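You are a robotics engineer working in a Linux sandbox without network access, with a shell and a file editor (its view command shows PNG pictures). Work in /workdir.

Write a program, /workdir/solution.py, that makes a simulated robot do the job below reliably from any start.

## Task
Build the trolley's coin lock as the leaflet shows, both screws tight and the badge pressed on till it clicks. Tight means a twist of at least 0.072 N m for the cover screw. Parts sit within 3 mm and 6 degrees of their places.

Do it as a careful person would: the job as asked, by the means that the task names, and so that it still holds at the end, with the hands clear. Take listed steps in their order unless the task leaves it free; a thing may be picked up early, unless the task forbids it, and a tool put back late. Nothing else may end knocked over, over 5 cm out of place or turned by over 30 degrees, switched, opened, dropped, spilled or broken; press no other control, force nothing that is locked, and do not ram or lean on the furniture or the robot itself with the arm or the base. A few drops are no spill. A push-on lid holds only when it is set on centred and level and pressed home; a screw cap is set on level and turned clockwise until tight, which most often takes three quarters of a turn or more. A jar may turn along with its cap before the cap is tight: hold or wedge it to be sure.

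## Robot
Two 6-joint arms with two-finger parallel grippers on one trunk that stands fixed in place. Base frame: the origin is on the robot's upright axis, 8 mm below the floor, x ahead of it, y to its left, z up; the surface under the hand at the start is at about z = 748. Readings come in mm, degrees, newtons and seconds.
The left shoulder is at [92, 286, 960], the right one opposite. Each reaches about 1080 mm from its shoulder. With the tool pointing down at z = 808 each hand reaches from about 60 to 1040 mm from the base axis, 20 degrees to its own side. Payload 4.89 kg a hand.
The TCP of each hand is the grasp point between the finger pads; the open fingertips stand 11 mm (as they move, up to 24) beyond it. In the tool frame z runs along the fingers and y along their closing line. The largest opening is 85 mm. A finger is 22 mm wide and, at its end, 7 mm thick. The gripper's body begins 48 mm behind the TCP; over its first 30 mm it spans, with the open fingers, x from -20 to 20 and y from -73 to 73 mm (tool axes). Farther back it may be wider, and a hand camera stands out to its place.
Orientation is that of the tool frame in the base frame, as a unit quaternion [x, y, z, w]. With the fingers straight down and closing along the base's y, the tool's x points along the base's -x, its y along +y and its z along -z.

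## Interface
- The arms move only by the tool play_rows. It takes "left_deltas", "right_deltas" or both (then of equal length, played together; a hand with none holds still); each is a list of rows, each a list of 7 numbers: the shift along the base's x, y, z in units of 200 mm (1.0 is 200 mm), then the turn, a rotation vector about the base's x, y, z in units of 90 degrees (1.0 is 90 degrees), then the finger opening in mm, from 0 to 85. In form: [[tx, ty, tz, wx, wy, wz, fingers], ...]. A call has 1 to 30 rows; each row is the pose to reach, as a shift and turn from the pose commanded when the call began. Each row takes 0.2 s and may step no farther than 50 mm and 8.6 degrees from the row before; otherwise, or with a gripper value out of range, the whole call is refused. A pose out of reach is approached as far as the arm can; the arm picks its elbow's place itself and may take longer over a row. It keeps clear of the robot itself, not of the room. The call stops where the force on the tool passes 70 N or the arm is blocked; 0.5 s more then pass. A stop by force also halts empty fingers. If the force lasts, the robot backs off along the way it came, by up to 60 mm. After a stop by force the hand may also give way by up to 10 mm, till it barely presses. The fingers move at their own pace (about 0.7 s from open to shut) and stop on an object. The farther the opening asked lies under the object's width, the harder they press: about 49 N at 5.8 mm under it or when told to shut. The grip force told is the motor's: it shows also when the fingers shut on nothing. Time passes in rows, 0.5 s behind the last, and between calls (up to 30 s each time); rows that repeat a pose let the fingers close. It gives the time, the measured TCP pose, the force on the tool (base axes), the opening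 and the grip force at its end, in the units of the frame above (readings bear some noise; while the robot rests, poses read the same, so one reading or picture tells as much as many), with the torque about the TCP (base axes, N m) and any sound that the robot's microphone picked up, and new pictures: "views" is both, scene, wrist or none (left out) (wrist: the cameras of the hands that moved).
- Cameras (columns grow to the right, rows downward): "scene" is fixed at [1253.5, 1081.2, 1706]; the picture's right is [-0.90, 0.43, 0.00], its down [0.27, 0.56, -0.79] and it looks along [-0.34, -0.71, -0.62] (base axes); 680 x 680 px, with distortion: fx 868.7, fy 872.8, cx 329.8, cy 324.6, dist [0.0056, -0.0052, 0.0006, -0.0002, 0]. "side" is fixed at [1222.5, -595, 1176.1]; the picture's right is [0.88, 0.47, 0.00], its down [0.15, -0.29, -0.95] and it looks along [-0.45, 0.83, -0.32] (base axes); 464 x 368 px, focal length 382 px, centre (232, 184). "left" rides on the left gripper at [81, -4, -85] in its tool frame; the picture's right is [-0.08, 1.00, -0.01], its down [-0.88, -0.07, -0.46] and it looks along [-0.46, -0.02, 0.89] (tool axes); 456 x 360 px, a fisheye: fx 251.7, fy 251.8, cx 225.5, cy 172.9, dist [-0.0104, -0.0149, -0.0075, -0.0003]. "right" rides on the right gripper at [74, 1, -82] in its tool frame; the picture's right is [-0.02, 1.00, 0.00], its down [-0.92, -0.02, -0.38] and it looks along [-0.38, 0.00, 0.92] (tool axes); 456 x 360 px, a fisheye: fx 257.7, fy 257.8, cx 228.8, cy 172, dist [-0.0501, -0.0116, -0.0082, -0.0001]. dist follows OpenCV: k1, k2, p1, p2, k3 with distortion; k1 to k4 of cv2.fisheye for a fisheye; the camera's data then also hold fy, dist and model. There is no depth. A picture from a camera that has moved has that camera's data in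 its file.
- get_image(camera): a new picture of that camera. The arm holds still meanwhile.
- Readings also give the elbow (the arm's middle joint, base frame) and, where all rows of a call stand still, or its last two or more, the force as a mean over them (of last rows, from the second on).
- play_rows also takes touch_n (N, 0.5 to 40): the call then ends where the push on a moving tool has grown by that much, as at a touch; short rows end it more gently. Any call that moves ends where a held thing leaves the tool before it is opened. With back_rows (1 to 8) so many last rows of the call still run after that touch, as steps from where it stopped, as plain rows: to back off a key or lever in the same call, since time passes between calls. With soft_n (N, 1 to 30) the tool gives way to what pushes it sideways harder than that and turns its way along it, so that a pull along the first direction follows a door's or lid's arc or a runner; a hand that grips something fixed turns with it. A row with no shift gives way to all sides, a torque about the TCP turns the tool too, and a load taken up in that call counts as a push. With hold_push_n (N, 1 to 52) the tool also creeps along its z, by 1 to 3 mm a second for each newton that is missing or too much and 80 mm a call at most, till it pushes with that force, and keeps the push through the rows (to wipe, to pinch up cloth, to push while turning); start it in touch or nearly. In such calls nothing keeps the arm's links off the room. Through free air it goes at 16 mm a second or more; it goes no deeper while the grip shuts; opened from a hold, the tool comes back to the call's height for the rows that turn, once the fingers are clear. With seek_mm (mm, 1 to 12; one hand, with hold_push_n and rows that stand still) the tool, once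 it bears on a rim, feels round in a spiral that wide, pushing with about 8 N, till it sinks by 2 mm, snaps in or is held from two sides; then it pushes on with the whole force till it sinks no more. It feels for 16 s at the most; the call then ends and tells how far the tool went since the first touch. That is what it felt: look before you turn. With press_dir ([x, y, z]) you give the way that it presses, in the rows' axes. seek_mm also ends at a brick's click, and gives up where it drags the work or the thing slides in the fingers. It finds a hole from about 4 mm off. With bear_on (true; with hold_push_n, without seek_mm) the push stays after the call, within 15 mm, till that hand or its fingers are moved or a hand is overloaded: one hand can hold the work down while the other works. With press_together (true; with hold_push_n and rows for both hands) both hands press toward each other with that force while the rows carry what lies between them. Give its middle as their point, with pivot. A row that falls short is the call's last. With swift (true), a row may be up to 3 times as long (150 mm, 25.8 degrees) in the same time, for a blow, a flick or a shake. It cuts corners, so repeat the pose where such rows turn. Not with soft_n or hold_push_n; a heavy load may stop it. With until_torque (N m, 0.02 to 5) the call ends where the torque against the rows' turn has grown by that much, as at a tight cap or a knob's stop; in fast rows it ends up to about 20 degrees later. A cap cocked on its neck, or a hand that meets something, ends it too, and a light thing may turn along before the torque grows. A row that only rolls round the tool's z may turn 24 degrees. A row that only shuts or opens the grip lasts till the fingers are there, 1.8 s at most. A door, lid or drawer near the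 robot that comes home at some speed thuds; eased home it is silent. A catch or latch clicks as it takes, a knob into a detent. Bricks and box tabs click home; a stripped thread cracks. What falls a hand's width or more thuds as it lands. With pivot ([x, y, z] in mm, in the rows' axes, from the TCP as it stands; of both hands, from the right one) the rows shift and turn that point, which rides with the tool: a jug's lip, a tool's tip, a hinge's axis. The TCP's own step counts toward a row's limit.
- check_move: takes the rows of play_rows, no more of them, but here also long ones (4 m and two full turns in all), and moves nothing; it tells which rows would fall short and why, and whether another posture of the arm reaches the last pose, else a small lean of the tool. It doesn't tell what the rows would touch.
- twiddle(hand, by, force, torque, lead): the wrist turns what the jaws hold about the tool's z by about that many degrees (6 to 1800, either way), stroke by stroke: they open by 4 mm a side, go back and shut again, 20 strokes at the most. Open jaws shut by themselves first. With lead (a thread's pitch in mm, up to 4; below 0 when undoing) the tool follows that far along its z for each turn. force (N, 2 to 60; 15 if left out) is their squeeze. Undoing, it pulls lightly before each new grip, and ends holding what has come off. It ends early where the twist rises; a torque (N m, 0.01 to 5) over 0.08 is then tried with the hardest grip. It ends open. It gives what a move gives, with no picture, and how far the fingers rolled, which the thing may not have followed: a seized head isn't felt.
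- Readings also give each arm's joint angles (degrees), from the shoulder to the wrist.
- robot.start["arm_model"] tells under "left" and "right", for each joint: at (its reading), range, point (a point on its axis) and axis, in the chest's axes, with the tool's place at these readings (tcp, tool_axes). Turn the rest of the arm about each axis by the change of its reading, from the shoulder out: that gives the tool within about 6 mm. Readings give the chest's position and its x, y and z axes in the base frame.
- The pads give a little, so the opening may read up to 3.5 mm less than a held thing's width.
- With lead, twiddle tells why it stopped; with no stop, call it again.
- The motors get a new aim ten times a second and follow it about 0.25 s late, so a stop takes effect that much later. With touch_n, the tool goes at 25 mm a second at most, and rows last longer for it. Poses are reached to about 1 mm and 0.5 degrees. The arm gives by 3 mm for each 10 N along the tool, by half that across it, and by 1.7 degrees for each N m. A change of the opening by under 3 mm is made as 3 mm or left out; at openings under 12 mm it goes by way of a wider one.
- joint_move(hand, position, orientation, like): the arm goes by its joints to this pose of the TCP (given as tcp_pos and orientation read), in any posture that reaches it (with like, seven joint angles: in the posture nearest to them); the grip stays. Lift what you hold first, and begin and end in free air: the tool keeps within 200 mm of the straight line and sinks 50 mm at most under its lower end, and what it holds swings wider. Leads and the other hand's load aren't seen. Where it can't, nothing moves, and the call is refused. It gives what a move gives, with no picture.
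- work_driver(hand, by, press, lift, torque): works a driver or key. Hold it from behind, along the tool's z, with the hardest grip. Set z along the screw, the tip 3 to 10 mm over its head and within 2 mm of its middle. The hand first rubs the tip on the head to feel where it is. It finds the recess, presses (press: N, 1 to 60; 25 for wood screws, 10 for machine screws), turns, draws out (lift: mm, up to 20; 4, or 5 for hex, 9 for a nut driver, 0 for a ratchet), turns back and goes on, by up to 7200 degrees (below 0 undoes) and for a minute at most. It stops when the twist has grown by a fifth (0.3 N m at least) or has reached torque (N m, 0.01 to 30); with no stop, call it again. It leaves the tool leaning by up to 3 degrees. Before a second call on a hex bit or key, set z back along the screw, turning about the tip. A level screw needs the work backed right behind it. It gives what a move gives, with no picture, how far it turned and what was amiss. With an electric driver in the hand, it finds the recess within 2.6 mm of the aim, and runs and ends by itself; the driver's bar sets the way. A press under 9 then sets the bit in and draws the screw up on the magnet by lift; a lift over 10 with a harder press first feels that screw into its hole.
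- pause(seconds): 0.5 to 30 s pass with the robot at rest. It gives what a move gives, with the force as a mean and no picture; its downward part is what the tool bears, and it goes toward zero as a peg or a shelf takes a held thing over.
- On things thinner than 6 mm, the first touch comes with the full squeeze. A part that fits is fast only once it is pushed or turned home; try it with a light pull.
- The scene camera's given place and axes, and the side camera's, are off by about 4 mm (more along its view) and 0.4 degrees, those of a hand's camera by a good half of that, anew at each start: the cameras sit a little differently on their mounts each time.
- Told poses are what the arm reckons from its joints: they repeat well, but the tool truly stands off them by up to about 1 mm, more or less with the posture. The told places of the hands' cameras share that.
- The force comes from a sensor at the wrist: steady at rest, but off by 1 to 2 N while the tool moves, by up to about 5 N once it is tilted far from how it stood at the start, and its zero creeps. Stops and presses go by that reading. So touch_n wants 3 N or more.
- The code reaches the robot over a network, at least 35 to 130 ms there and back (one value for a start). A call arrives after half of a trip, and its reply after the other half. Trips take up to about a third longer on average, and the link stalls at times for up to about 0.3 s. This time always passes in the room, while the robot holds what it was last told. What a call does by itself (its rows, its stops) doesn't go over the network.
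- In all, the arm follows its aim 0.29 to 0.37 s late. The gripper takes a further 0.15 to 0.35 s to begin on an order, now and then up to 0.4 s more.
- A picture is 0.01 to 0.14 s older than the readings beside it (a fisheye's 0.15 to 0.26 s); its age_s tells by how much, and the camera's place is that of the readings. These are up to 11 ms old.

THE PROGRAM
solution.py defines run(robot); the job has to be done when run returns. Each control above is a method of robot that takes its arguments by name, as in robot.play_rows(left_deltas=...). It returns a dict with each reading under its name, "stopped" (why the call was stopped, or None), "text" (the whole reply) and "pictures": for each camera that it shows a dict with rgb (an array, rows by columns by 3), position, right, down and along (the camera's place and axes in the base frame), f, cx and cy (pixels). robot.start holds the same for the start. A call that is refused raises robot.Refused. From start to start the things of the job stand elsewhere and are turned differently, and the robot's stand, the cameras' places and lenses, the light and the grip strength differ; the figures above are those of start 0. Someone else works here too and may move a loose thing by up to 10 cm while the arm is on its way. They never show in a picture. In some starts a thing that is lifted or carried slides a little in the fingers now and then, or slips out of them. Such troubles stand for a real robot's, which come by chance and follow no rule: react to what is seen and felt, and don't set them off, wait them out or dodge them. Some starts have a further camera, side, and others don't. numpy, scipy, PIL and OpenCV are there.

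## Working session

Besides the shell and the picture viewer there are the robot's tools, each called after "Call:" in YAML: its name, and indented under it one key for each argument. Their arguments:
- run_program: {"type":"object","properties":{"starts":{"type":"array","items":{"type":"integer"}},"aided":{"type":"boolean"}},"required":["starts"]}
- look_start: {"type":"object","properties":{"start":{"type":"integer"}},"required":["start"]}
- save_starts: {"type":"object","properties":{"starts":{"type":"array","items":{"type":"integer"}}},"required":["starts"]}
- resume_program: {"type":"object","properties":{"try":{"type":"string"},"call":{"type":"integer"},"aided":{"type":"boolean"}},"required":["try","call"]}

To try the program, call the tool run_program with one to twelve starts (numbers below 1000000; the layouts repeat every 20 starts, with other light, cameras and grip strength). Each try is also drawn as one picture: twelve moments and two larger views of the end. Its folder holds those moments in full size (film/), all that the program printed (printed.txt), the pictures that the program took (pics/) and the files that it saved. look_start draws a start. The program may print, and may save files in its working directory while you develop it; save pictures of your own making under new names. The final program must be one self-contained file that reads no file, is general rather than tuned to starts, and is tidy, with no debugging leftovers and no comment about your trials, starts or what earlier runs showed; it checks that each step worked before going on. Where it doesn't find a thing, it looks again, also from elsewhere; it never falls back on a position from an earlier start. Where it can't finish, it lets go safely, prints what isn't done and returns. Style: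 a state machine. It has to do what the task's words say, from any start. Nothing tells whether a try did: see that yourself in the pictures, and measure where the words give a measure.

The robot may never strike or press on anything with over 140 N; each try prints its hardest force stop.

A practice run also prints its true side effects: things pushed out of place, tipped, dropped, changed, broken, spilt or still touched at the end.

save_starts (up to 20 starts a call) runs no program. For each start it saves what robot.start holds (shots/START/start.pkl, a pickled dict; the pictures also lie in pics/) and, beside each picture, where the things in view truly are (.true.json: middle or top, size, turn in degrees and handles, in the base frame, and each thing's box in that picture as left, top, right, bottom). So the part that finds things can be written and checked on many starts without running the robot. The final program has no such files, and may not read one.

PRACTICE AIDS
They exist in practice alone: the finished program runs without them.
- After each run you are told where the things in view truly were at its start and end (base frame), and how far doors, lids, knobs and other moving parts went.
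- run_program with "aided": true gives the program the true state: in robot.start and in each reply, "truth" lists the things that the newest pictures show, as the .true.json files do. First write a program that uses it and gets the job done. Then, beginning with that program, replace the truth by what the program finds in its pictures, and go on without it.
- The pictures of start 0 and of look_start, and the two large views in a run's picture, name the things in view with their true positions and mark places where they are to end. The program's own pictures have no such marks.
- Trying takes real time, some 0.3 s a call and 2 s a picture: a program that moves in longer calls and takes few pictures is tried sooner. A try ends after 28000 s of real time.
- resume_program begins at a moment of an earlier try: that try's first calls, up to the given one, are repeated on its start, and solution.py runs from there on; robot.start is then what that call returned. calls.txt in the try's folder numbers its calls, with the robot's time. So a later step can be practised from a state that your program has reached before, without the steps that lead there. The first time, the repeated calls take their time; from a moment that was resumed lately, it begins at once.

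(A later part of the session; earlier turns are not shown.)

```bash
cd /workdir && cat src/h_parts.py src/i_grasps.py src/e_things.py
```

```text
# ---------------------------------------------------------------------------
# The kinds of part, how the fingers may hold them, and the leaflet's steps
# ---------------------------------------------------------------------------

STANDING = np.eye(4)
LOWEST_TIPS = 0.7
LENGTHWISE, ACROSS, ENDWISE = (1, 0, 0), (0, 1, 0), (0, 0, 1)
UNSEEN = math.inf


@dataclass(frozen=True)
class Hold:
    """A patch of a part for the pads. They close along line, and reach down to the height tips while it stands."""

    point: tuple
    line: tuple
    width: float
    tips: float = 2.5
    cost: float = 0.0
    squeeze: float = 7.0
    most_lean: float = 90.0

    def closing(self, pose):
        """The direction in which the pads close, for a pose of the part."""
        return pose[:3, :3] @ self.line

    def suits(self, rest, lean):
        return abs(self.closing(rest)[2]) < 0.2 and abs(lean) <= self.most_lean

    def grasp(self, flip, lean, rest=STANDING):
        """The tool's pose in the part's frame, leant about the closing line; rest is how the part lies."""
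        point, (x, y, _) = carry(rest, self.point), self.closing(rest)
        depth, angle = point[2] - (LOWEST_TIPS if tilt_of(rest) else self.tips), math.radians(abs(lean))
        inset = min(PAD_HALF_WIDTH, 0.4 * depth / max(math.sin(angle), 1e-6))
        behind = min((depth - inset * math.sin(angle)) / math.cos(angle), 22)
        on_pad = shift(math.copysign(PAD_HALF_WIDTH - inset, -lean), 0, fingertip(self.width) - behind)
        return inverse(rest) @ level(*point, math.degrees(math.atan2(-x, y)) + flip) @ turn(y=lean) @ DOWN @ inverse(on_pad)


@dataclass(eq=False)
class Kind:
    """A kind of part.

    holds serve to seat it, other_holds only to shift it or set it upright. It looks the same turned by any of
    its turns, and may come to lie with any of ups pointing up. It enters its seat at the height entry, which
    for a threaded one is a pin or a narrow hole. It may stand askew by sway degrees. Seen in the fingers, a
    change of its pose counts only where it passes the blur given for that shift or turn.
    """

    name: str
    shape: Shape
    holds: list
    other_holds: list = field(default_factory=list)
    turns: tuple = (0,)
    ups: tuple = ()
    entry: float = POCKET_DEPTH
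    threaded: bool = False
    sway: float = 0.01
    blur: tuple = (2, 2, 1.8, 6, 6, 3)

    def rests(self):
        return [STANDING, *map(self.shape.resting, self.ups)]


ANY_WAY = tuple(range(0, 180, 15))
FRONT, BACK, LEFT, RIGHT, UNDERSIDE = (1, 0, 0), (-1, 0, 0), (0, 1, 0), (0, -1, 0), (0, 0, -1)
CHAIN_ANCHOR = Kind(
    "chain anchor", ANCHOR, [Hold((0, 0, 11.5), ACROSS, 16, 6.5)],
    [Hold((0, 0, 9), ACROSS, 16), Hold((-12, 0, 7.5), LENGTHWISE, 36, cost=15), Hold((-24, 0, 7.5), ACROSS, 12.7, cost=40),
     Hold((0, 0, 7.5), ENDWISE, 15)], ups=(LEFT, BACK))
LOCKING_SLIDE = Kind(
    "locking slide", SLIDE, [Hold((-7, 0, 11.5), ACROSS, 10, 6.5)],
    [*[Hold((x, 0, 9), ACROSS, 10, cost=abs(x) / 2) for x in (-12, 0, 12)], Hold((0, 0, 9), LENGTHWISE, 36),
     Hold((0, 0, 7.5), ENDWISE, 15)], (0, 180), (LEFT,))
PAWL_BUFFER = Kind(
    "pawl buffer", BUFFER, [Hold((0, 0, 13.5), ACROSS, 8, 10)], [Hold((0, 0, 8), ENDWISE, 16)], ANY_WAY, (FRONT,),
    sway=4, blur=(2, 2, 2.5, 6, 11, UNSEEN))
LOCK_PAWL = Kind(
    "pawl", PAWL, [Hold((-12, side * 7.5, 8), LENGTHWISE, 36, 4, squeeze=3, most_lean=6) for side in SIDES],
    [Hold((-12, 0, 6.5), LENGTHWISE, 36, squeeze=3), Hold((0, 0, 6.5), ACROSS, 12), Hold((-18, 0, 6.5), ACROSS, 7),
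     *[Hold((x, 0, 5.2), ENDWISE, 10.4) for x in (0, -18)]],
    ups=((0.11, 1, 0), (0.11, -1, 0)), entry=16, threaded=True, blur=(2, 2, 1.8, 6, 6, 1.5))
GUIDE_PLATE = Kind(
    "guide plate", PLATE, [Hold((-15, 0, 7), ACROSS, 2, 3.4)],
    [Hold((-12, side * 9, 1), LENGTHWISE, 35.7, LOWEST_TIPS, cost=80, squeeze=3) for side in SIDES],
    ups=[(0, side * y, z) for side in SIDES for y, z in ((0.47, -0.88), (0.85, 0.53))], entry=6)
COIN_DRAWER = Kind(
    "coin drawer", DRAWER, [Hold((5, 0, 11.5), ACROSS, 28, 6.5)],
    [*[Hold((x, 0, 10), ACROSS, 28, cost=abs(x - 8) / 2) for x in (-8, 10, 28)], Hold((10.8, 0, 10), LENGTHWISE, 61),
     Hold((5, 0, 7.3), ENDWISE, 14.6)], ups=(LEFT, RIGHT, UNDERSIDE))
LOCK_COVER = Kind(
    "lock cover", COVER, [Hold((x, 0, 17), ACROSS, 58, 6, abs(x) / 3) for x in (0, -15, 15, -30, 30, 42)],
    [Hold((x, 0, 15), ACROSS, 58, 3, abs(x) / 3) for x in (-42, 42)], ups=(FRONT, UNDERSIDE), entry=20)
COVER_SCREW = Kind(
    "cover screw", SCREW, [Hold((0, 0, 31.5), ACROSS, 8.7, 26.5)], [Hold((0, 0, 16.5), ENDWISE, 33, squeeze=4)],
    ANY_WAY, ((1, 0, 0.08),), entry=24.5, threaded=True, sway=3, blur=(2, 2, UNSEEN, 2, 3, UNSEEN))
COIN_BADGE = Kind(
    "coin badge", BADGE, [Hold((0, 0, 8.5), ACROSS, 34, 5), Hold((0, 0, 8.5), LENGTHWISE, 24, 5)],
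    [Hold((0, 0, 7), ACROSS, 34), Hold((0, 0, 7), LENGTHWISE, 24), Hold((0, 0, 5.5), ENDWISE, 11)],
    ups=(FRONT, BACK, UNDERSIDE))
SCREWDRIVER = Kind(
    "screwdriver", DRIVER, [Hold((0, 0, 185), ACROSS, 45, 163, squeeze=45)], turns=(0, 180),
    entry=64, threaded=True, sway=1, blur=(0, 0, 0, 0, 0, UNSEEN))

SCREW_HEAD = (0, 0, 33)
STEPS = [(CHAIN_ANCHOR, shift(-44, 0, -POCKET_DEPTH)), (LOCKING_SLIDE, shift(-12, 0, -POCKET_DEPTH)),
         *[(PAWL_BUFFER, shift(-24, side * 21.2, -POCKET_DEPTH)) for side in SIDES],
         *[(LOCK_PAWL, shift(-2, side * 12.5, 0)) for side in SIDES],
         (GUIDE_PLATE, shift(-2, 0, 10.4)), (COIN_DRAWER, shift(33, 0, -POCKET_DEPTH)), (LOCK_COVER, shift()),
         *[(COVER_SCREW, shift(17, side * 20, -0.5)) for side in SIDES], (COIN_BADGE, shift(-26, 0, 24))]
# ---------------------------------------------------------------------------
# Choosing an arm and a grasp
# ---------------------------------------------------------------------------

HOVER = 42.0
PICK_PLAY = 12.0
RELEASE_PLAY = 5.0
LEAST_OPENING = 13.0
HOLD_SLACK = 2.5
DRAG_HOVER = 5.0
DRIVER_LIFT = 80.0
DRIVER_HOVER = 18.0
WIDE_LEANS = range(-66, 67, 6)


@dataclass(eq=False)
class Way:
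    """A way to carry or drag a part from start to goal, which may be its seat. grasp is the tool's pose in the part's frame."""

    cost: float
    arm: Arm
    hold: Hold
    grasp: np.ndarray
    opening: float
    start: np.ndarray = None
    goal: np.ndarray = None
    seats: bool = False
    drags: bool = False


def strains(arm, tools, opening, crates, hover=HOVER, shut=None):
    """How awkward it is to work at each tool pose and to hover over it; infinite where it can't be done."""
    tools = np.asarray(tools).reshape(-1, 4, 4)
    balls = arm.balls(opening and max(opening, LEAST_OPENING))
    costs = 0.7 * np.maximum(0, 20 - arm.linkage.solve(tools)[0])
    for rise, riders in [(0, balls), (hover, balls), (hover / 3, balls)] + ([(0, arm.balls(shut))] if shut else []):
        open_yet = np.flatnonzero(costs < np.inf)
        costs[open_yet[clearances(arm.linkage, shift(z=rise) @ tools[open_yet], riders, crates) < 0.4]] = np.inf
    open_yet = costs < np.inf
    costs[open_yet] += np.maximum(0, 12 - clearances(arm.linkage, tools[open_yet], balls[balls[:, 3] > 5], crates))
    return costs


def best_first(ways):
    return sorted((way for way in ways if way.cost < np.inf), key=lambda way: way.cost)


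def placings(arms, holds, rest, leans, goals, crates, ground=-np.inf):
    """For each grasp of a part that lies in some rest, the best of some goals (poses with costs) to hold it at.

    Where the pads would there reach below the ground, they take the part farther up, and let it go from a little higher.
    """
    ways, (poses, extras) = [], map(np.array, zip(*goals))
    for arm, hold, flip, lean in itertools.product(arms, holds, (0, 180), leans):
        tool = poses[0] @ hold.grasp(flip, lean, rest)
        most_lean = max(abs(lean), norm(lean_of(tool)))
        if hold.suits(rest, lean) and hold.suits(poses[0], 0) and most_lean < max(leans) + 1:
            rise = max(0, ground + LOWEST_TIPS - lowest_tip(tool, hold.width + RELEASE_PLAY)[2])
            drop = max(0, rise - HOLD_SLACK)
            grasp, raised = inverse(poses[0]) @ shift(z=rise - drop) @ tool, shift(z=drop) @ poses
            costs = extras + strains(arm, raised @ grasp, hold.width + RELEASE_PLAY, crates)
            cost = costs.min() + hold.cost + most_lean + rise + 3 * drop
            ways.append(Way(cost, arm, hold, grasp, hold.width + PICK_PLAY, goal=raised[costs.argmin()]))
    return best_first(ways)


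def pickings(ways, starts, crates, hover=HOVER):
    """Those of the ways that can take the part up, for each pose in starts."""
    found, groups = [], {}
    for way in ways:
        groups.setdefault((way.arm, way.opening, way.hold.width), []).append(way)
    for (arm, opening, width), group in groups.items():
        pairs = list(itertools.product(group, starts))
        costs = strains(arm, [start @ way.grasp for way, start in pairs], opening, crates, hover, width)
        found += [replace(way, cost=way.cost + cost, start=start) for (way, start), cost in zip(pairs, costs)]
    return best_first(found)


class Planner:
    """Finds ways to bring one part to its seat, if need be by way of other spots of the table."""

    def __init__(self, arms, bench, part):
        self.arms, self.bench, self.part, self.kind = arms, bench, part, part.kind
        self.pose, self.rest, self.crates = part.levelled, part.rest, bench.obstacles(part)
        self.starts = [self.pose] if part.tipped else [self.pose @ turn(z=angle) for angle in part.kind.turns]

    def effort(self, seat):
        """The cost of seating the part straight from where it is."""
        ways = pickings(self.seatings(seat), self.starts, self.crates)
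        return (ways[0].cost if ways else 1000) + 1000 * (not self.part.known)

    def best_way(self, seat, bearable):
        """The next thing to do with the part, as far from the leaflet as can be; or None."""
        for self.bench.closer in (0, 4, 8, 12):
            self.crates = self.bench.obstacles(self.part)
            way = self.next_way(seat, bearable)
            if way:
                return way
        return None

    def next_way(self, seat, bearable):
        """A way to seat the part or to set it upright, or to shift it first where the cost of that isn't bearable."""
        if not self.part.tipped:
            ways = self.seatings(seat)
        else:
            ways, bearable = self.droppings(seat) if self.kind is COVER_SCREW else self.rightings(), bearable + 90
        direct = next(iter(pickings(ways, self.starts, self.crates)), None)
        if ways and (direct is None or direct.cost > bearable or self.bench.is_perched(self.part)):
            return self.shifting(ways) or direct or self.dragging()
        return direct

    def seatings(self, seat):
        goals = [(seat @ turn(z=angle), 0) for angle in self.kind.turns]
        ways = placings(self.arms, self.kind.holds, self.rest, range(-15, 16, 3), goals, self.crates)
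        return [replace(way, seats=True) for way in ways]

    def droppings(self, seat):
        """The ways to bring a lying screw into its hole, as deep as the fingers allow."""
        goals = [(seat @ level(0, 0, z, angle), 3 * z) for z in range(0, 17, 4) for angle in range(0, 360, 15)]
        ways = placings(self.arms, self.kind.holds, self.rest, WIDE_LEANS, goals, self.crates)
        return [replace(way, seats=True) for way in ways]

    def rightings(self):
        """The ways to roll a part on toward standing upright."""
        for rest in self.kind.rests:
            if tilt_of(rest) < tilt_of(self.rest) - 45 and tilt_of(rest @ inverse(self.rest)) < 110:
                pose = shift(*(self.part.middle - carry(rest, self.kind.shape.middle))[:2], self.bench.table) @ rest
                goals = self.free_spots(pose, around(50, 100, 160), range(0, 360, 45))
                holds = self.kind.holds + self.kind.other_holds
                ways = goals and placings(self.arms, holds, self.rest, WIDE_LEANS, goals, self.crates, self.bench.table)
                if ways:
                    return ways
        return []

    def free_spots(self, pose, offsets, angles):
        """Poses on the table to which the part may be shifted and turned, with their costs."""
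        moves = [(x, y, 0, 0, 0, angle) for x, y in offsets for angle in angles]
        goals = [nudged(self.bench.on_table(self.part, pose), move, self.kind.shape.middle) for move in moves]
        return [(goal, 0.06 * norm(move) + 0.3 * (40 - room))
                for goal, move, room in zip(goals, moves, self.bench.room_for(self.part, goals))
                if room > 18 and norm((goal - self.bench.housing)[:3, 3]) < 320]

    def liftings(self, pose, skews=range(-42, 43, 6)):
        """All ways to take the part up from a pose, also leant far, or askew so that the closing fingers turn it."""
        found = []
        for hold, skew in itertools.product(self.kind.holds + self.kind.other_holds, skews):
            slant = math.radians(abs(skew))
            opening = hold.width / math.cos(slant) + 2.5 * PAD_HALF_WIDTH * math.tan(slant) + PICK_PLAY
            if opening <= WIDEST:
                cost = hold.cost + 2 * hold.tips + abs(skew) + 0.03 * skew**2
                ways = [Way(cost + abs(lean), arm, hold, hold.grasp(flip, lean, self.rest), opening)
                        for arm in self.arms for flip in (0, 180) for lean in WIDE_LEANS if hold.suits(self.rest, lean)]
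                found += pickings(ways, [nudged(pose, (0, 0, 0, 0, 0, skew), hold.point)], self.crates)
        return best_first(found)

    def set_downs(self, way):
        """The ways to put the part, once it is taken in some way, down on the table."""
        goals = self.free_spots(way.start, around(35, 65, 100, 140, 190, 250), (20, -20, *range(-135, 181, 45)))
        costs = strains(way.arm, [goal @ way.grasp for goal, _ in goals], way.opening, self.crates)
        return best_first(replace(way, cost=way.cost + cost + strain, goal=goal, seats=False)
                          for (goal, cost), strain in zip(goals, costs))

    def shifting(self, next_ways):
        """A way to move the part to a spot from which one of the next ways is easier, or None."""
        groups, found = {}, []
        for way in next_ways:
            groups.setdefault((way.arm, *np.round(way.grasp[:3, 1])), []).append(way)
        favourites = [way for ways in groups.values() for way in ways[:3]]
        for lifting in self.liftings(self.pose)[:8]:
            ways = self.set_downs(lifting)
            onward = {id(way.start): way.cost for way in reversed(pickings(favourites, [way.goal for way in ways], self.crates))}
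            for way in ways:
                way.cost += onward.get(id(way.goal), 150 + 0.3 * norm((way.goal - self.bench.housing)[:3, 3]))
            found += ways
            if onward:
                break
        return min(found, key=lambda way: way.cost, default=None)

    def touches(self, arm, opening):
        """The ways to set a fingertip on the part's top: shut fingers lean over their narrow side, open ones over one finger."""
        points = carry(self.pose, self.kind.shape.points)
        tops = points[points[:, 2] > points[:, 2].max() - 2.5]
        middle = np.r_[tops[:, :2].mean(0), tops[:, 2].max()]
        ways = []
        for point in [middle, *(middle + tops[[*tops[:, :2].argmin(0), *tops[:, :2].argmax(0)]]) / 2]:
            hold = Hold(carry(inverse(self.pose), point), ACROSS, opening)
            for yaw, lean in itertools.product(range(0, 360, 20), range(-60, 61, 10)):
                tool = turn(z=yaw) @ (turn(x=lean) if opening else turn(y=lean)) @ DOWN
                grasp = inverse(self.pose) @ shift(*point - lowest_tip(tool, opening)) @ tool
                if abs(lean) > opening / 5 or not opening:
                    ways.append(Way(abs(lean) + 2 * norm(point - middle), arm, hold, grasp, opening, drags=True))
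        return pickings(ways, [self.pose], self.crates, DRAG_HOVER)

    def dragging(self):
        """A way to draw the part out into the open, or None."""
        pulls, found = [], []
        for pull in around(12, 30, 55, 85)[1:] @ self.bench.housing[:2, :2].T:
            path = np.array([shift(*pull * part) @ self.pose for part in np.linspace(0, 1, 6)])
            gaps, far = self.bench.room_for(self.part, path, [0]), norm((path[-1] - self.bench.housing)[:2, 3])
            if gaps.min() > min(gaps[0], 1) - 1:
                gain = 2 * self.bench.room_for(self.part, path[-1:])[0] + 60 * bool(self.liftings(path[-1], [0]))
                pulls.append((path, 0.2 * norm(pull) + max(far - 150, 0) - gain))
        for arm, opening in itertools.product(self.arms, (0, WIDEST)):
            touches = self.touches(arm, opening)[:80]
            for path, cost in pulls:
                ways = pickings(touches, path[-1:], self.crates)
                for pose in path[1:-1]:
                    ways = pickings(ways, [pose], self.crates, DRAG_HOVER)
                found += [replace(way, cost=way.cost + cost, start=self.pose, goal=path[-1]) for way in ways[:1]]
        return min(found, key=lambda way: way.cost, default=None)


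def driver_over(arm, grasp, point, crates):
    """The strain and the pose for holding the screwdriver with its tip at a point, as upright as the arm can."""
    x, y = unit(point[:2] - arm.linkage.base[:2])
    choices = list(itertools.product(range(-90, 91, 10), range(9)))
    poses = np.array([shift(*point) @ turn(lean * y, -lean * x) @ turn(z=yaw) for yaw, lean in choices])
    costs = strains(arm, poses @ grasp, SCREWDRIVER.holds[0].width, crates, DRIVER_HOVER) + np.abs(choices) @ [0.03, 6]
    return costs.min(), poses[costs.argmin()]


def driver_pickings(arms, pose, heads, crates):
    """The ways to take the screwdriver from its block so that it can be set on all the screws' heads."""
    ways, hold = [], SCREWDRIVER.holds[0]
    for arm, flip in itertools.product(arms, (0, 180)):
        way = Way(0, arm, hold, hold.grasp(flip, 0), hold.width + 2 * PICK_PLAY, pose)
        way.cost += strains(arm, pose @ way.grasp, way.opening, crates, DRIVER_LIFT)[0]
        way.cost += max(driver_over(arm, way.grasp, head, crates)[0] for head in heads) + flip / 20
        ways.append(way)
    return best_first(ways)
# ---------------------------------------------------------------------------
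# The things of the job. A part's frame is the one it has in the lock:
# x toward the drawer, z up, with the origin on its underside.
# ---------------------------------------------------------------------------

SIDES = (1, -1)
FLOOR_HEIGHT = 60.0
POCKET_DEPTH = 5.0


def rounded_square(half, radius):
    angles = np.radians([90 * k + a for k in range(4) for a in np.linspace(1, 89, 5)])
    ring = np.stack([np.cos(angles), np.sin(angles)], 1)
    return np.sign(ring) * (half - radius) + radius * ring


HOUSING = Shape(
    [solid(oblong(0, 0, 124.8, 66.8), -12.8, 0)]
    + [solid(box(x0, x1, side * y, side * 33.4), 0, 3.5)
       for side in SIDES for x0, x1, y in ((-62.4, 62.4, 29.4), (-62.4, -58.4, 7), (58.4, 62.4, 17))]
    + [solid(disc(-2, side * 12.5, 4), 0, 14) for side in SIDES]
    + [hollow(oblong(17, side * 20, 5.1, 5.1), -9, 0) for side in SIDES]
    + [hollow(oblong(*pocket), -POCKET_DEPTH, 0) for pocket in (
        (-44, 0, 12.8, 16.8), (-12, 0, 36.8, 10.8), (33, 0, 36.8, 18.8), (-24, 21.2, 8.6, 8.6), (-24, -21.2, 8.6, 8.6))])
HANDLE = [((-14, -82, -44), (14, 82, -16)), ((-22, -24, -48), (22, 24, -12)),
          *[((-x, side * 81, -60), (x, side * 114, z)) for side in SIDES for x, z in ((20, -11), (42, -55))]]
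ANCHOR = Shape([solid(oblong(0, 0, 12, 16), 0, 15), solid(box(-19.7, -5, -3.8, 3.8), 5.5, 9.5),
                solid(disc(-24, 0, 13), 7.2, 7.8), hollow(disc(-24, 0, 6.5), 7.2, 7.8)],
               tint=(-0.27, 0.35), vivid=True, bevel=0.35, spacing=1)
SLIDE = Shape([solid(oblong(0, 0, 36, 10), 0, 15)], [(oblong(x, 0, 2, 7.7), 15) for x in (-8, 8)], bevel=1.2, spacing=1)
BUFFER = Shape([solid(disc(0, 0, 8), 0, 16)], tint=(0.62, 0.26), vivid=True, rotund=True, bevel=1.5, spacing=1)
PAWL = Shape([solid(disc(0, 0, 12), 0, 10.4), solid([[0, -3.7], [0, 3.7], [-27, 3], [-30, 0], [-27, -3]], 0, 10.4),
              hollow(disc(0, 0, 4.6), 0, 10.4)], tint=(0.47, 0.45), vivid=True, bevel=0.3, spacing=1)
PLATE = Shape([solid(box(-30, -5.7, -15.4, 15.4), 0, 1.4), solid(oblong(0, 0, 11.4, 35.4), 0, 1.4),
               solid(box(-26, -2, -1, 1), 1.4, 9.5)] + [hollow(disc(0, side * 12.5, 5.6), 0, 1.4) for side in SIDES],
              spacing=1)
DRAWER = Shape([solid(oblong(0, 0, 36, 18), 0, 5), solid(box(-19.5, 41.1, -13.9, 13.9), 5, 14.6),
                hollow(disc(26.1, 0, 24.5, 36), 12.5, 14.6)], tint=(0.61, 0.04), vivid=True)
COVER = Shape([solid(oblong(0, 0, 116, 58), 0, 24), solid(oblong(-26, 0, 31.2, 41.3), 24, 27),
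               hollow(oblong(-26, 0, 24.7, 34.6), 24, 27), hollow(box(50, 58, -15.7, 15.7), 0, 10.4)]
              + [hollow(disc(17, side * 20, 5.9), 0, 24) for side in SIDES], tint=(-0.38, -0.33), vivid=True)
SCREW = Shape([solid(disc(0, 0, 4.9), 1.5, 30), solid(disc(0, 0, 9), 30, 33)], bevel=0.7, spacing=1)
ARROW = np.array([[-8, -1.4], [0.4, -1.4], [0.4, -4.7], [8.6, 0], [0.4, 4.7], [0.4, 1.4], [-8, 1.4]]) + [0, 8.3]
BADGE = Shape([solid(oblong(0, 0, 24, 34), 0, 11)], [(disc(0, -5.8, 15.4), 11), (disc(0, -5.8, 11.5), 11), (ARROW, 11)],
              tint=(0.41, 0.48), vivid=True, bevel=0.7, spacing=1)
STRIP = Shape([solid(box(-15, 15, -20, 63), 0, 17), solid(box(-15, 15, 63, 155), 0, 7.8)]
              + [hollow(oblong(0, y, size, size), 3, 17) for y, size in ((0, 5.5), (45, 5.5), (90, 9.4), (135, 9.4))])
CROSS = np.concatenate([np.array([[5.2, -1.3], [5.2, 1.3], [1.3, 1.3]]) @ turn(z=-90 * k)[:2, :2] for k in range(4)])
DRIVER = Shape([solid(rounded_square(20.4, 5), 116, 217.5), solid(disc(0, 0, 5), 4, 116)], [(CROSS, 220.7)],
               tint=(0.68, 0.03))
PAD = Shape([solid(np.r_[rounded_square(10.85, 4)[:10] - [0, 10.85], [[-10.85, -37], [10.85, -37]]], -3.25, 3.25)])
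CARTON_TOPS = [Shape([solid(oblong(0, 0, length, width), -1, 0)], [(oblong(0, 0, length, 48), 0)], spacing=5, cell=2)
               for length in (188, 200, 212) for width in (143, 156)]
LEAFLET_SLOPE = turn(y=60)


def leaflet_shape(width):
    return Shape([solid(box(-0.707 * width, 0, -width / 2, width / 2), -1, 0)], spacing=6, cell=2)
```

```bash
cd /workdir && cat src/_head.py src/a_geometry.py src/f_room.py src/g_arm.py
```

```text
"""Builds the trolley's coin lock: seats its parts in the leaflet's order, tightens both screws and presses the badge on.

Things are found by fitting their edges to the pictures of the hand cameras, and seated by touch.
The class Job at the end is the state machine; all that stands before it serves its states.
"""

import contextlib
import copy
import functools
import itertools
import math
from dataclasses import dataclass, field, replace

import cv2
import numpy as np
from scipy import fft, ndimage
from scipy.sparse.csgraph import dijkstra
from scipy.spatial import cKDTree
from scipy.spatial.transform import Rotation
# ---------------------------------------------------------------------------
# Poses: 4 x 4 matrices, in mm and degrees
# ---------------------------------------------------------------------------


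def shift(x=0.0, y=0.0, z=0.0):
    pose = np.eye(4)
    pose[:3, 3] = x, y, z
    return pose


def turn(x=0.0, y=0.0, z=0.0):
    """The pose that turns by the rotation vector (x, y, z)."""
    pose = np.eye(4)
    pose[:3, :3] = cv2.Rodrigues(np.radians([float(x), float(y), float(z)]))[0]
    return pose


def level(x, y, z, yaw):
    return shift(x, y, z) @ turn(z=yaw)


def inverse(pose):
    result = np.eye(4)
    result[:3, :3] = pose[:3, :3].T
    result[:3, 3] = -pose[:3, 3] @ pose[:3, :3]
    return result


def carry(pose, points):
    """Points given in the pose's frame, in the frame that the pose is given in."""
    return np.asarray(points, float) @ pose[:3, :3].T + pose[:3, 3]


def rotation_of(pose):
    return Rotation.from_matrix(pose[:3, :3]).as_rotvec(degrees=True)


def yaw_of(pose):
    return math.degrees(math.atan2(pose[1, 0] - pose[0, 1], pose[0, 0] + pose[1, 1]))


def tilt_of(pose):
    return math.degrees(math.acos(min(1.0, max(-1.0, pose[2, 2]))))


def upright(pose, point=(0, 0, 0)):
    """The pose set upright about a point of its own."""
    return level(*carry(pose, point), yaw_of(pose)) @ shift(*np.negative(point))


def wrap(angle, period=360.0):
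    return (angle + period / 2) % period - period / 2


def norm(vectors):
    return np.linalg.norm(vectors, axis=-1)


def unit(vectors):
    vectors = np.asarray(vectors, float)
    return vectors / np.maximum(norm(vectors), 1e-12)[..., None]


DOWN = turn(y=180)


def tool_poses(stances):
    """The tool poses for rows of x, y, z, yaw and lean: pointing down, turned, then leant by a level rotation vector."""
    stances = np.asarray(stances, float).reshape(-1, 6)
    nothing = np.zeros(len(stances))
    leans, yaws = np.c_[stances[:, 4:], nothing], np.c_[nothing, nothing, stances[:, 3]]
    poses = np.tile(np.eye(4), (len(stances), 1, 1))
    poses[:, :3, :3] = (Rotation.from_rotvec(leans, degrees=True) * Rotation.from_rotvec(yaws, degrees=True)).as_matrix()
    poses[:, :3, 3] = stances[:, :3]
    return poses @ DOWN


def lean_of(tool):
    """The level rotation vector that leans a tool away from pointing down."""
    axis = tool[:3, 2]
    return unit([axis[1], -axis[0]]) * math.degrees(math.atan2(math.hypot(*axis[:2]), -axis[2]))
# ---------------------------------------------------------------------------
# The gripper's bulk, the obstacles, and routes between them
# ---------------------------------------------------------------------------

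PAD_HALF_WIDTH = 11.0
WIDEST = 85.0
LINK_MARGIN = 7.0
REACH_MARGIN = 4.0


def fingertip(opening):
    """How far the fingertips stand beyond the TCP."""
    return math.sqrt(57.5**2 - (opening / 2 - 5.5) ** 2) - 33


def lowest_tip(tool, opening):
    """The middle of the fingertips' lowest edge."""
    corners = carry(tool, np.insert(oblong(0, 0, 2 * PAD_HALF_WIDTH, opening + 15), 2, fingertip(opening), 1))
    return corners[corners[:, 2] < corners[:, 2].min() + 0.01].mean(0)


def gripper_balls(opening, camera):
    """Rows of x, y, z and radius, in the tool's frame, that cover the gripper and its camera."""
    gap, tip = opening / 2, fingertip(opening)
    finger = [(x, gap + y, tip - 1, 1) for x in np.linspace(-10, 10, 6) for y in (1, 6.5)]
    finger += [(x, gap + 3.7, tip - back, 4.5) for x in (-7, 7) for back in (6, 12, 19, 27, 35)]
    finger += [(x, gap + 9, tip - back, 4.5) for x in (-4, 4) for back in (9, 17, 26, 35)]
    finger += [(x, y, z, 11) for x in (-6, 6) for y, z in np.linspace((gap + 19, tip - 49), (58 + gap / 10, -84), 5)]
    finger += [(x, gap + 8, tip - 46, 9) for x in (-11, 11)] + [(0, 24, -70, 26), (0, 30, -95, 28)]
    body = [(0, 0, -70, 26), (-43, 0, -95, 23), (-43, 0, -110, 23), (50, 0, -108, 20), (*(camera + [5, 0, -13]), 25)]
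    return np.array(finger + [(x, -y, z, radius) for x, y, z, radius in finger] + body)


def crate(pose, low, high):
    """An obstacle: a box given by two corners in a pose's frame."""
    low, high = np.asarray(low, float), np.asarray(high, float)
    return inverse(pose @ shift(*(low + high) / 2)), np.abs(high - low) / 2


def crates_for(shape, pose, margin=0.0):
    return [crate(pose, np.r_[outline.min(0), low] - margin, np.r_[outline.max(0), high] + margin)
            for outline, low, high, adds in shape.prisms if adds]


def gaps_to(crates, centres, radii, enough=40.0):
    """For each of N sets of balls, the smallest gap to any of the boxes."""
    gaps = np.full(len(centres), enough)
    middles = centres.mean(1)
    spans = (norm(centres - middles[:, None]) + radii).max(1)
    for into, half in crates:
        near = norm(np.maximum(np.abs(carry(into, middles)) - half, 0)) < spans + enough
        outside = np.abs(carry(into, centres[near])) - half
        distance = norm(np.maximum(outside, 0)) + np.minimum(outside.max(-1), 0)
        gaps[near] = np.minimum(gaps[near], (distance - radii).min(1))
    return gaps


def clearances(linkage, tools, balls, crates):
    """For each tool pose, the gap that the arm and the balls on its tool leave; below zero it is unfit."""
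    tools = np.asarray(tools).reshape(-1, 4, 4)
    spare, _, centres, radii = linkage.solve(tools)
    gaps = np.where(spare < REACH_MARGIN, spare - REACH_MARGIN - 100, 100.0)
    fit_so_far = gaps > 0
    gaps[fit_so_far] = gaps_to(crates, centres[fit_so_far], radii + LINK_MARGIN)
    fit_so_far = gaps > -30
    riders = np.einsum("nij,bj->nbi", tools[fit_so_far, :3, :3], balls[:, :3]) + tools[fit_so_far, None, :3, 3]
    gaps[fit_so_far] = np.minimum(gaps[fit_so_far], gaps_to(crates, riders, balls[:, 3]))
    for pose in linkage.shunned:
        gaps[norm((tools - pose)[:, :3, 3]) + 200 * norm((tools - pose)[:, :3, 2]) < 35] -= 50
    return gaps


STANCE_WEIGHTS = np.array([1, 1, 1, 1.7, 4, 4])


def find_route(linkage, start, goal, balls, crates):
    """Stances that lead from one tool pose to another clear of the crates, or None."""
    ends = np.array([linkage.stance(start), linkage.stance(goal)])
    end_gaps = clearances(linkage, [start, goal], balls, crates)
    nodes = [*ends]
    for end in ends:
        inward = unit(linkage.base[:2] - end[:2])
        for rise, back, yaw, lean in itertools.product((0, 30, 70, 130, 200, 300), (-50, 0, 35, 100, 220), ends[:, 3], (1, 0)):
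            nodes.append(np.r_[end[:2] + back * inward, min(end[2] + rise, max(end[2], 1180)), yaw, lean * end[4:]])
    nodes = np.r_[ends, np.unique(np.round(nodes[2:]), axis=0)]
    node_gaps = np.r_[np.inf, np.inf, clearances(linkage, tool_poses(nodes[2:]), balls, crates)]
    lengths = norm((nodes[:, None] - nodes) * STANCE_WEIGHTS)

    @functools.cache
    def passable(a, b, margin):
        stances = np.linspace(nodes[a], nodes[b], 2 + int(lengths[a, b] / 10))
        to_ends = norm((stances[:, None] - ends) * STANCE_WEIGHTS)
        needed = np.minimum(margin, (end_gaps - 1.5 + 0.15 * np.maximum(to_ends - 30, 0)).min(1))
        return all((clearances(linkage, tool_poses(stances[pick]), balls, crates) >= needed[pick]).all()
                   for pick in (slice(1, None, 4), slice(None)))

    for margin in (15, 6, 0):
        free = node_gaps >= margin
        costs = (lengths + 60) * np.outer(free, free)
        for _ in range(400):
            before = dijkstra(costs, indices=1, return_predecessors=True)[1]
            if before[0] < 0:
                break
            route = [0]
            while route[-1] != 1:
                route.append(before[route[-1]])
            shut = next((leg for leg in zip(route, route[1:]) if not passable(*leg, margin)), None)
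            if shut is None:
                return nodes[route]
            costs[shut] = costs[shut[::-1]] = 0
            tolls = 12.0 * np.isin(np.arange(len(nodes)), shut)
            costs += (tolls + tolls[:, None]) * (costs > 0)
    return None


def find_viewpoint(linkage, camera, target, distance, like, balls, crates, blinds):
    """A tool pose, oriented about like another, from which the camera looks past the blinds at a point; or None."""
    out, liked = unit(target[:2] - linkage.base[:2]), linkage.stance(like)
    heading = math.degrees(math.atan2(out[1], out[0]))
    stances = np.array([liked] + [(0, 0, 0, heading + yaw, lean * out[1], -lean * out[0])
                                  for yaw in range(-170, 171, 17) for lean in (-12, 0, 10, 20, 30, 40)])
    turns, found = tool_poses(stances)[:, :3, :3], []
    for angles, stretch in itertools.product([(0, -5), (0, -20), (0, -35), (38, -18), (-38, -18)], (1, 1.25, 1.6)):
        ray, tools = turn(*angles)[:3, 2], tool_poses(stances)
        tools[:, :3, 3] = target - turns @ (camera + ray * distance * stretch)
        gaps = clearances(linkage, tools, balls, crates)
        hidden = hidden_by(blinds, (tools[:, :3, 3] + turns @ camera)[:, None], target + np.insert(around(9), 2, 2, 1))
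        costs = (np.degrees(np.arccos(np.clip(-turns[:, 2] @ ray, -1, 1))) + 60 * (stretch - 1) + np.maximum(0, 10 - gaps)
                 + 0.3 * np.abs(stances[:, 3] - liked[3]) + 0.6 * norm(stances[:, 4:] - liked[4:]) + 120 * hidden.mean(1))
        found += list(zip(costs[gaps > 2], tools[gaps > 2]))
    return min(found, key=lambda entry: entry[0], default=(0, None))[1]
# ---------------------------------------------------------------------------
# Driving one arm
# ---------------------------------------------------------------------------

ROWS_PER_CALL = 30
ROW_STEP = 42.0
ROW_TURN = 8.0
BRUSHING = 16.0


class Trouble(Exception):
    """A step didn't work out."""


class Slipped(Trouble):
    """The held thing has left the fingers."""


def gripper_crates(opening):
    """Boxes, as corners in the tool's frame, of what the hand's camera sees of its own gripper."""
    gap, tip = opening / 2, fingertip(opening)
    finger = [((-11.7, gap - 0.3, tip - 39), (11.7, gap + 8.5, tip + 0.8)),
              ((-9, gap, tip - 39), (9, gap + 15, tip - 3)),
              ((-21, gap - 3, -75), (21, gap + 33, tip - 36)), ((-21, 0, -110), (21, 76, -46))]
    return [(np.multiply(low, (1, side, 1)), np.multiply(high, (1, side, 1))) for low, high in finger for side in SIDES]


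def camera_shift(views):
    """How far a hand's camera sits off its told place, judged by the finger pads, and the support for that."""
    of_pad = [view.within(view.tool @ shift(0, side * (view.width / 2 + 3.55), fingertip(view.width)) @ turn(x=90))
              for view in views for side in SIDES]
    for view in of_pad:
        view.blinds = []
    guesses = [shift(*offset) for offset in itertools.product((-3, 0, 3), repeat=3)]
    pose, support = best_fit(PAD, guesses, of_pad, (4, 4, 4, 0.01, 0.01, 0.01))
    return shift(*-pose[:3, 3] @ of_pad[0].pose[:3, :3]), support


def camera_turn(shape, guess, views, guessed_turn):
    """How a hand's camera has to be turned about its TCP for all its views to agree on a thing's pose, and the support."""
    pivot, values = (inverse(views[0].pose) @ views[0].tool)[:3, 3], np.r_[np.zeros(6), guessed_turn, 0]

    def turn_at(trial):
        return nudged(np.eye(4), [0, 0, 0, *trial[6:]], pivot)

    def seen_at(view, trial):
        return view.pose @ inverse(view.pose @ turn_at(trial)) @ nudged(guess, trial)

    def errors_at(trial):
        return np.concatenate([match.errors(seen_at(match.view, trial)) for match in matches])

    for reach in (4, 3, 2, 1.5, 1.5):
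        matches = [EdgeMatch(view, shape, seen_at(view, values), reach) for view in views]
        weights = np.concatenate([match.share * match.strength for match in matches])
        values = settle(errors_at, values, np.array([4, 4, 4, 0.01, 0.01, 2, 0.1, 0.1, 0.1]), weights, 0.7 * reach)
    return turn_at(values), support_of(matches, errors_at(values))


def poses_along(stances, step):
    """The tool poses, one for each row, that lead through the stances in straight legs and come to rest at each."""
    poses = []
    for start, end in zip(stances, stances[1:]):
        way = end - start
        count = 1 + int(1.5 * max(norm(way[:3]) / step, (abs(way[3]) + norm(way[4:])) / ROW_TURN))
        parts = np.r_[np.arange(1, count + 1) / count, 1]
        poses += list(tool_poses(start + np.outer(parts**2 * (3 - 2 * parts), way)))
    return poses


class Arm:
    """One arm with its gripper and camera. readings is shared by both arms and holds the newest reply."""

    def __init__(self, robot, hand, readings):
        self.robot, self.hand, self.readings = robot, hand, readings
        self.linkage = Linkage(readings["arm_model"][hand], np.array(readings["chest position"], float))
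        self.aim, self.opening = self.tool, WIDEST
        self.mount = inverse(self.tool) @ View(self.picture()).told
        self.side = np.sign(self.linkage.base[1])
        self.correction, self.sounds = np.eye(4), ""

    def reading(self, name):
        return np.array(self.readings[f"{self.hand}_{name}"], float)

    @property
    def tool(self):
        pose = shift(*self.reading("tcp_pos"))
        pose[:3, :3] = Rotation.from_quat(self.reading("orientation")).as_matrix()
        return pose

    @property
    def width(self):
        return float(np.clip(self.reading("grip_width"), 0, WIDEST))

    def balls(self, opening=None):
        return gripper_balls(self.width if opening is None else opening, self.mount[:3, 3])

    def call(self, control, **arguments):
        """Runs a control of the robot. Returns why it stopped, or an empty text."""
        reply = getattr(self.robot, control)(**arguments)
        self.readings.update(reply)
        self.sounds += str(reply.get("heard") or "")
        stopped = reply["stopped"] or ""
        if "left the tool" in stopped:
            self.aim = self.tool
            raise Slipped(f"what the {self.hand} hand held slipped out")
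        return stopped

    def play(self, poses, **options):
        """Plays tool poses as rows. Returns why the arm fell short of the last one, or an empty text."""
        if norm(self.aim[:3, 3] - self.tool[:3, 3]) > 6:
            self.aim = self.tool
        for first in range(0, len(poses), ROWS_PER_CALL):
            chunk, back = poses[first:first + ROWS_PER_CALL], inverse(self.aim)
            rows = [np.r_[(pose[:3, 3] - self.aim[:3, 3]) / 200, rotation_of(pose @ back) / 90, self.opening].tolist()
                    for pose in chunk]
            stopped = self.call("play_rows", **{f"{self.hand}_deltas": rows}, **options)
            cramped = "out of reach" in self.readings["text"]
            self.aim = self.tool if stopped or cramped or "hold_push_n" in options else chunk[-1]
            if stopped or cramped and norm(self.aim[:3, 3] - chunk[-1][:3, 3]) > 4:
                return stopped or "out of reach"
        return ""

    def rest(self, rows=2, **options):
        return self.play([self.aim] * rows, **options)

    def grip(self, opening):
        self.opening = float(np.clip(opening, 0, WIDEST))
        self.rest(3)

    def ease(self):
        """Takes off a push that is left on the tool."""
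        if norm(self.reading("force")) > 6:
            self.rest(8, hold_push_n=3, soft_n=2)

    def follow(self, stances, step=ROW_STEP):
        """Goes through the stances. Where it meets something, it backs off the way it came."""
        poses = poses_along(stances, step)
        short = self.play(poses + poses[-1:])
        if short or norm(self.reading("force")) > BRUSHING:
            self.linkage.shunned.append(self.tool)
            reached = np.argmin([norm((pose - self.tool)[:3] @ [100, 0, 100, 1]) for pose in poses])
            self.play(poses_along([self.linkage.stance(pose) for pose in (self.tool, poses[max(reached - 4, 0)])], 12))
            raise Trouble(f"the {self.hand} arm was stopped ({short or 'it touches something'})")
        miss = inverse(self.aim) @ self.tool
        if norm(miss[:3, 3]) > 1.4 or norm(rotation_of(miss)) > 1:
            wanted, self.aim = self.aim, self.tool
            self.play([wanted] * 3)

    def move(self, pose, step=ROW_STEP):
        self.follow([self.linkage.stance(self.aim), self.linkage.stance(pose)], step)

    def feel(self, pose, force=4.0, step=1.5):
        """Creeps straight toward the place of a pose. Tells whether the tool met something on the way."""
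        start, way = self.aim, pose[:3, 3] - self.aim[:3, 3]
        count = 1 + int(norm(way) / step)
        stopped = self.play([shift(*way * k / count) @ start for k in range(1, count + 1)], touch_n=force)
        if "row's line" in stopped:
            self.aim = shift(*unit(way) * (unit(way) @ (self.tool - start)[:3, 3])) @ start
        return bool(stopped)

    def picture(self):
        return self.robot.get_image(camera=self.hand)["pictures"][self.hand]

    def correct(self, correction, views):
        """Takes up a correction of the camera's place, also for views already taken."""
        self.correction = correction
        for view in views:
            view.pose = view.told @ correction

    def look(self):
        view = View(self.picture(), self.correction, [crate(self.tool, *ends) for ends in gripper_crates(self.width)])
        view.tool, view.width = self.tool, self.width
        return view
```

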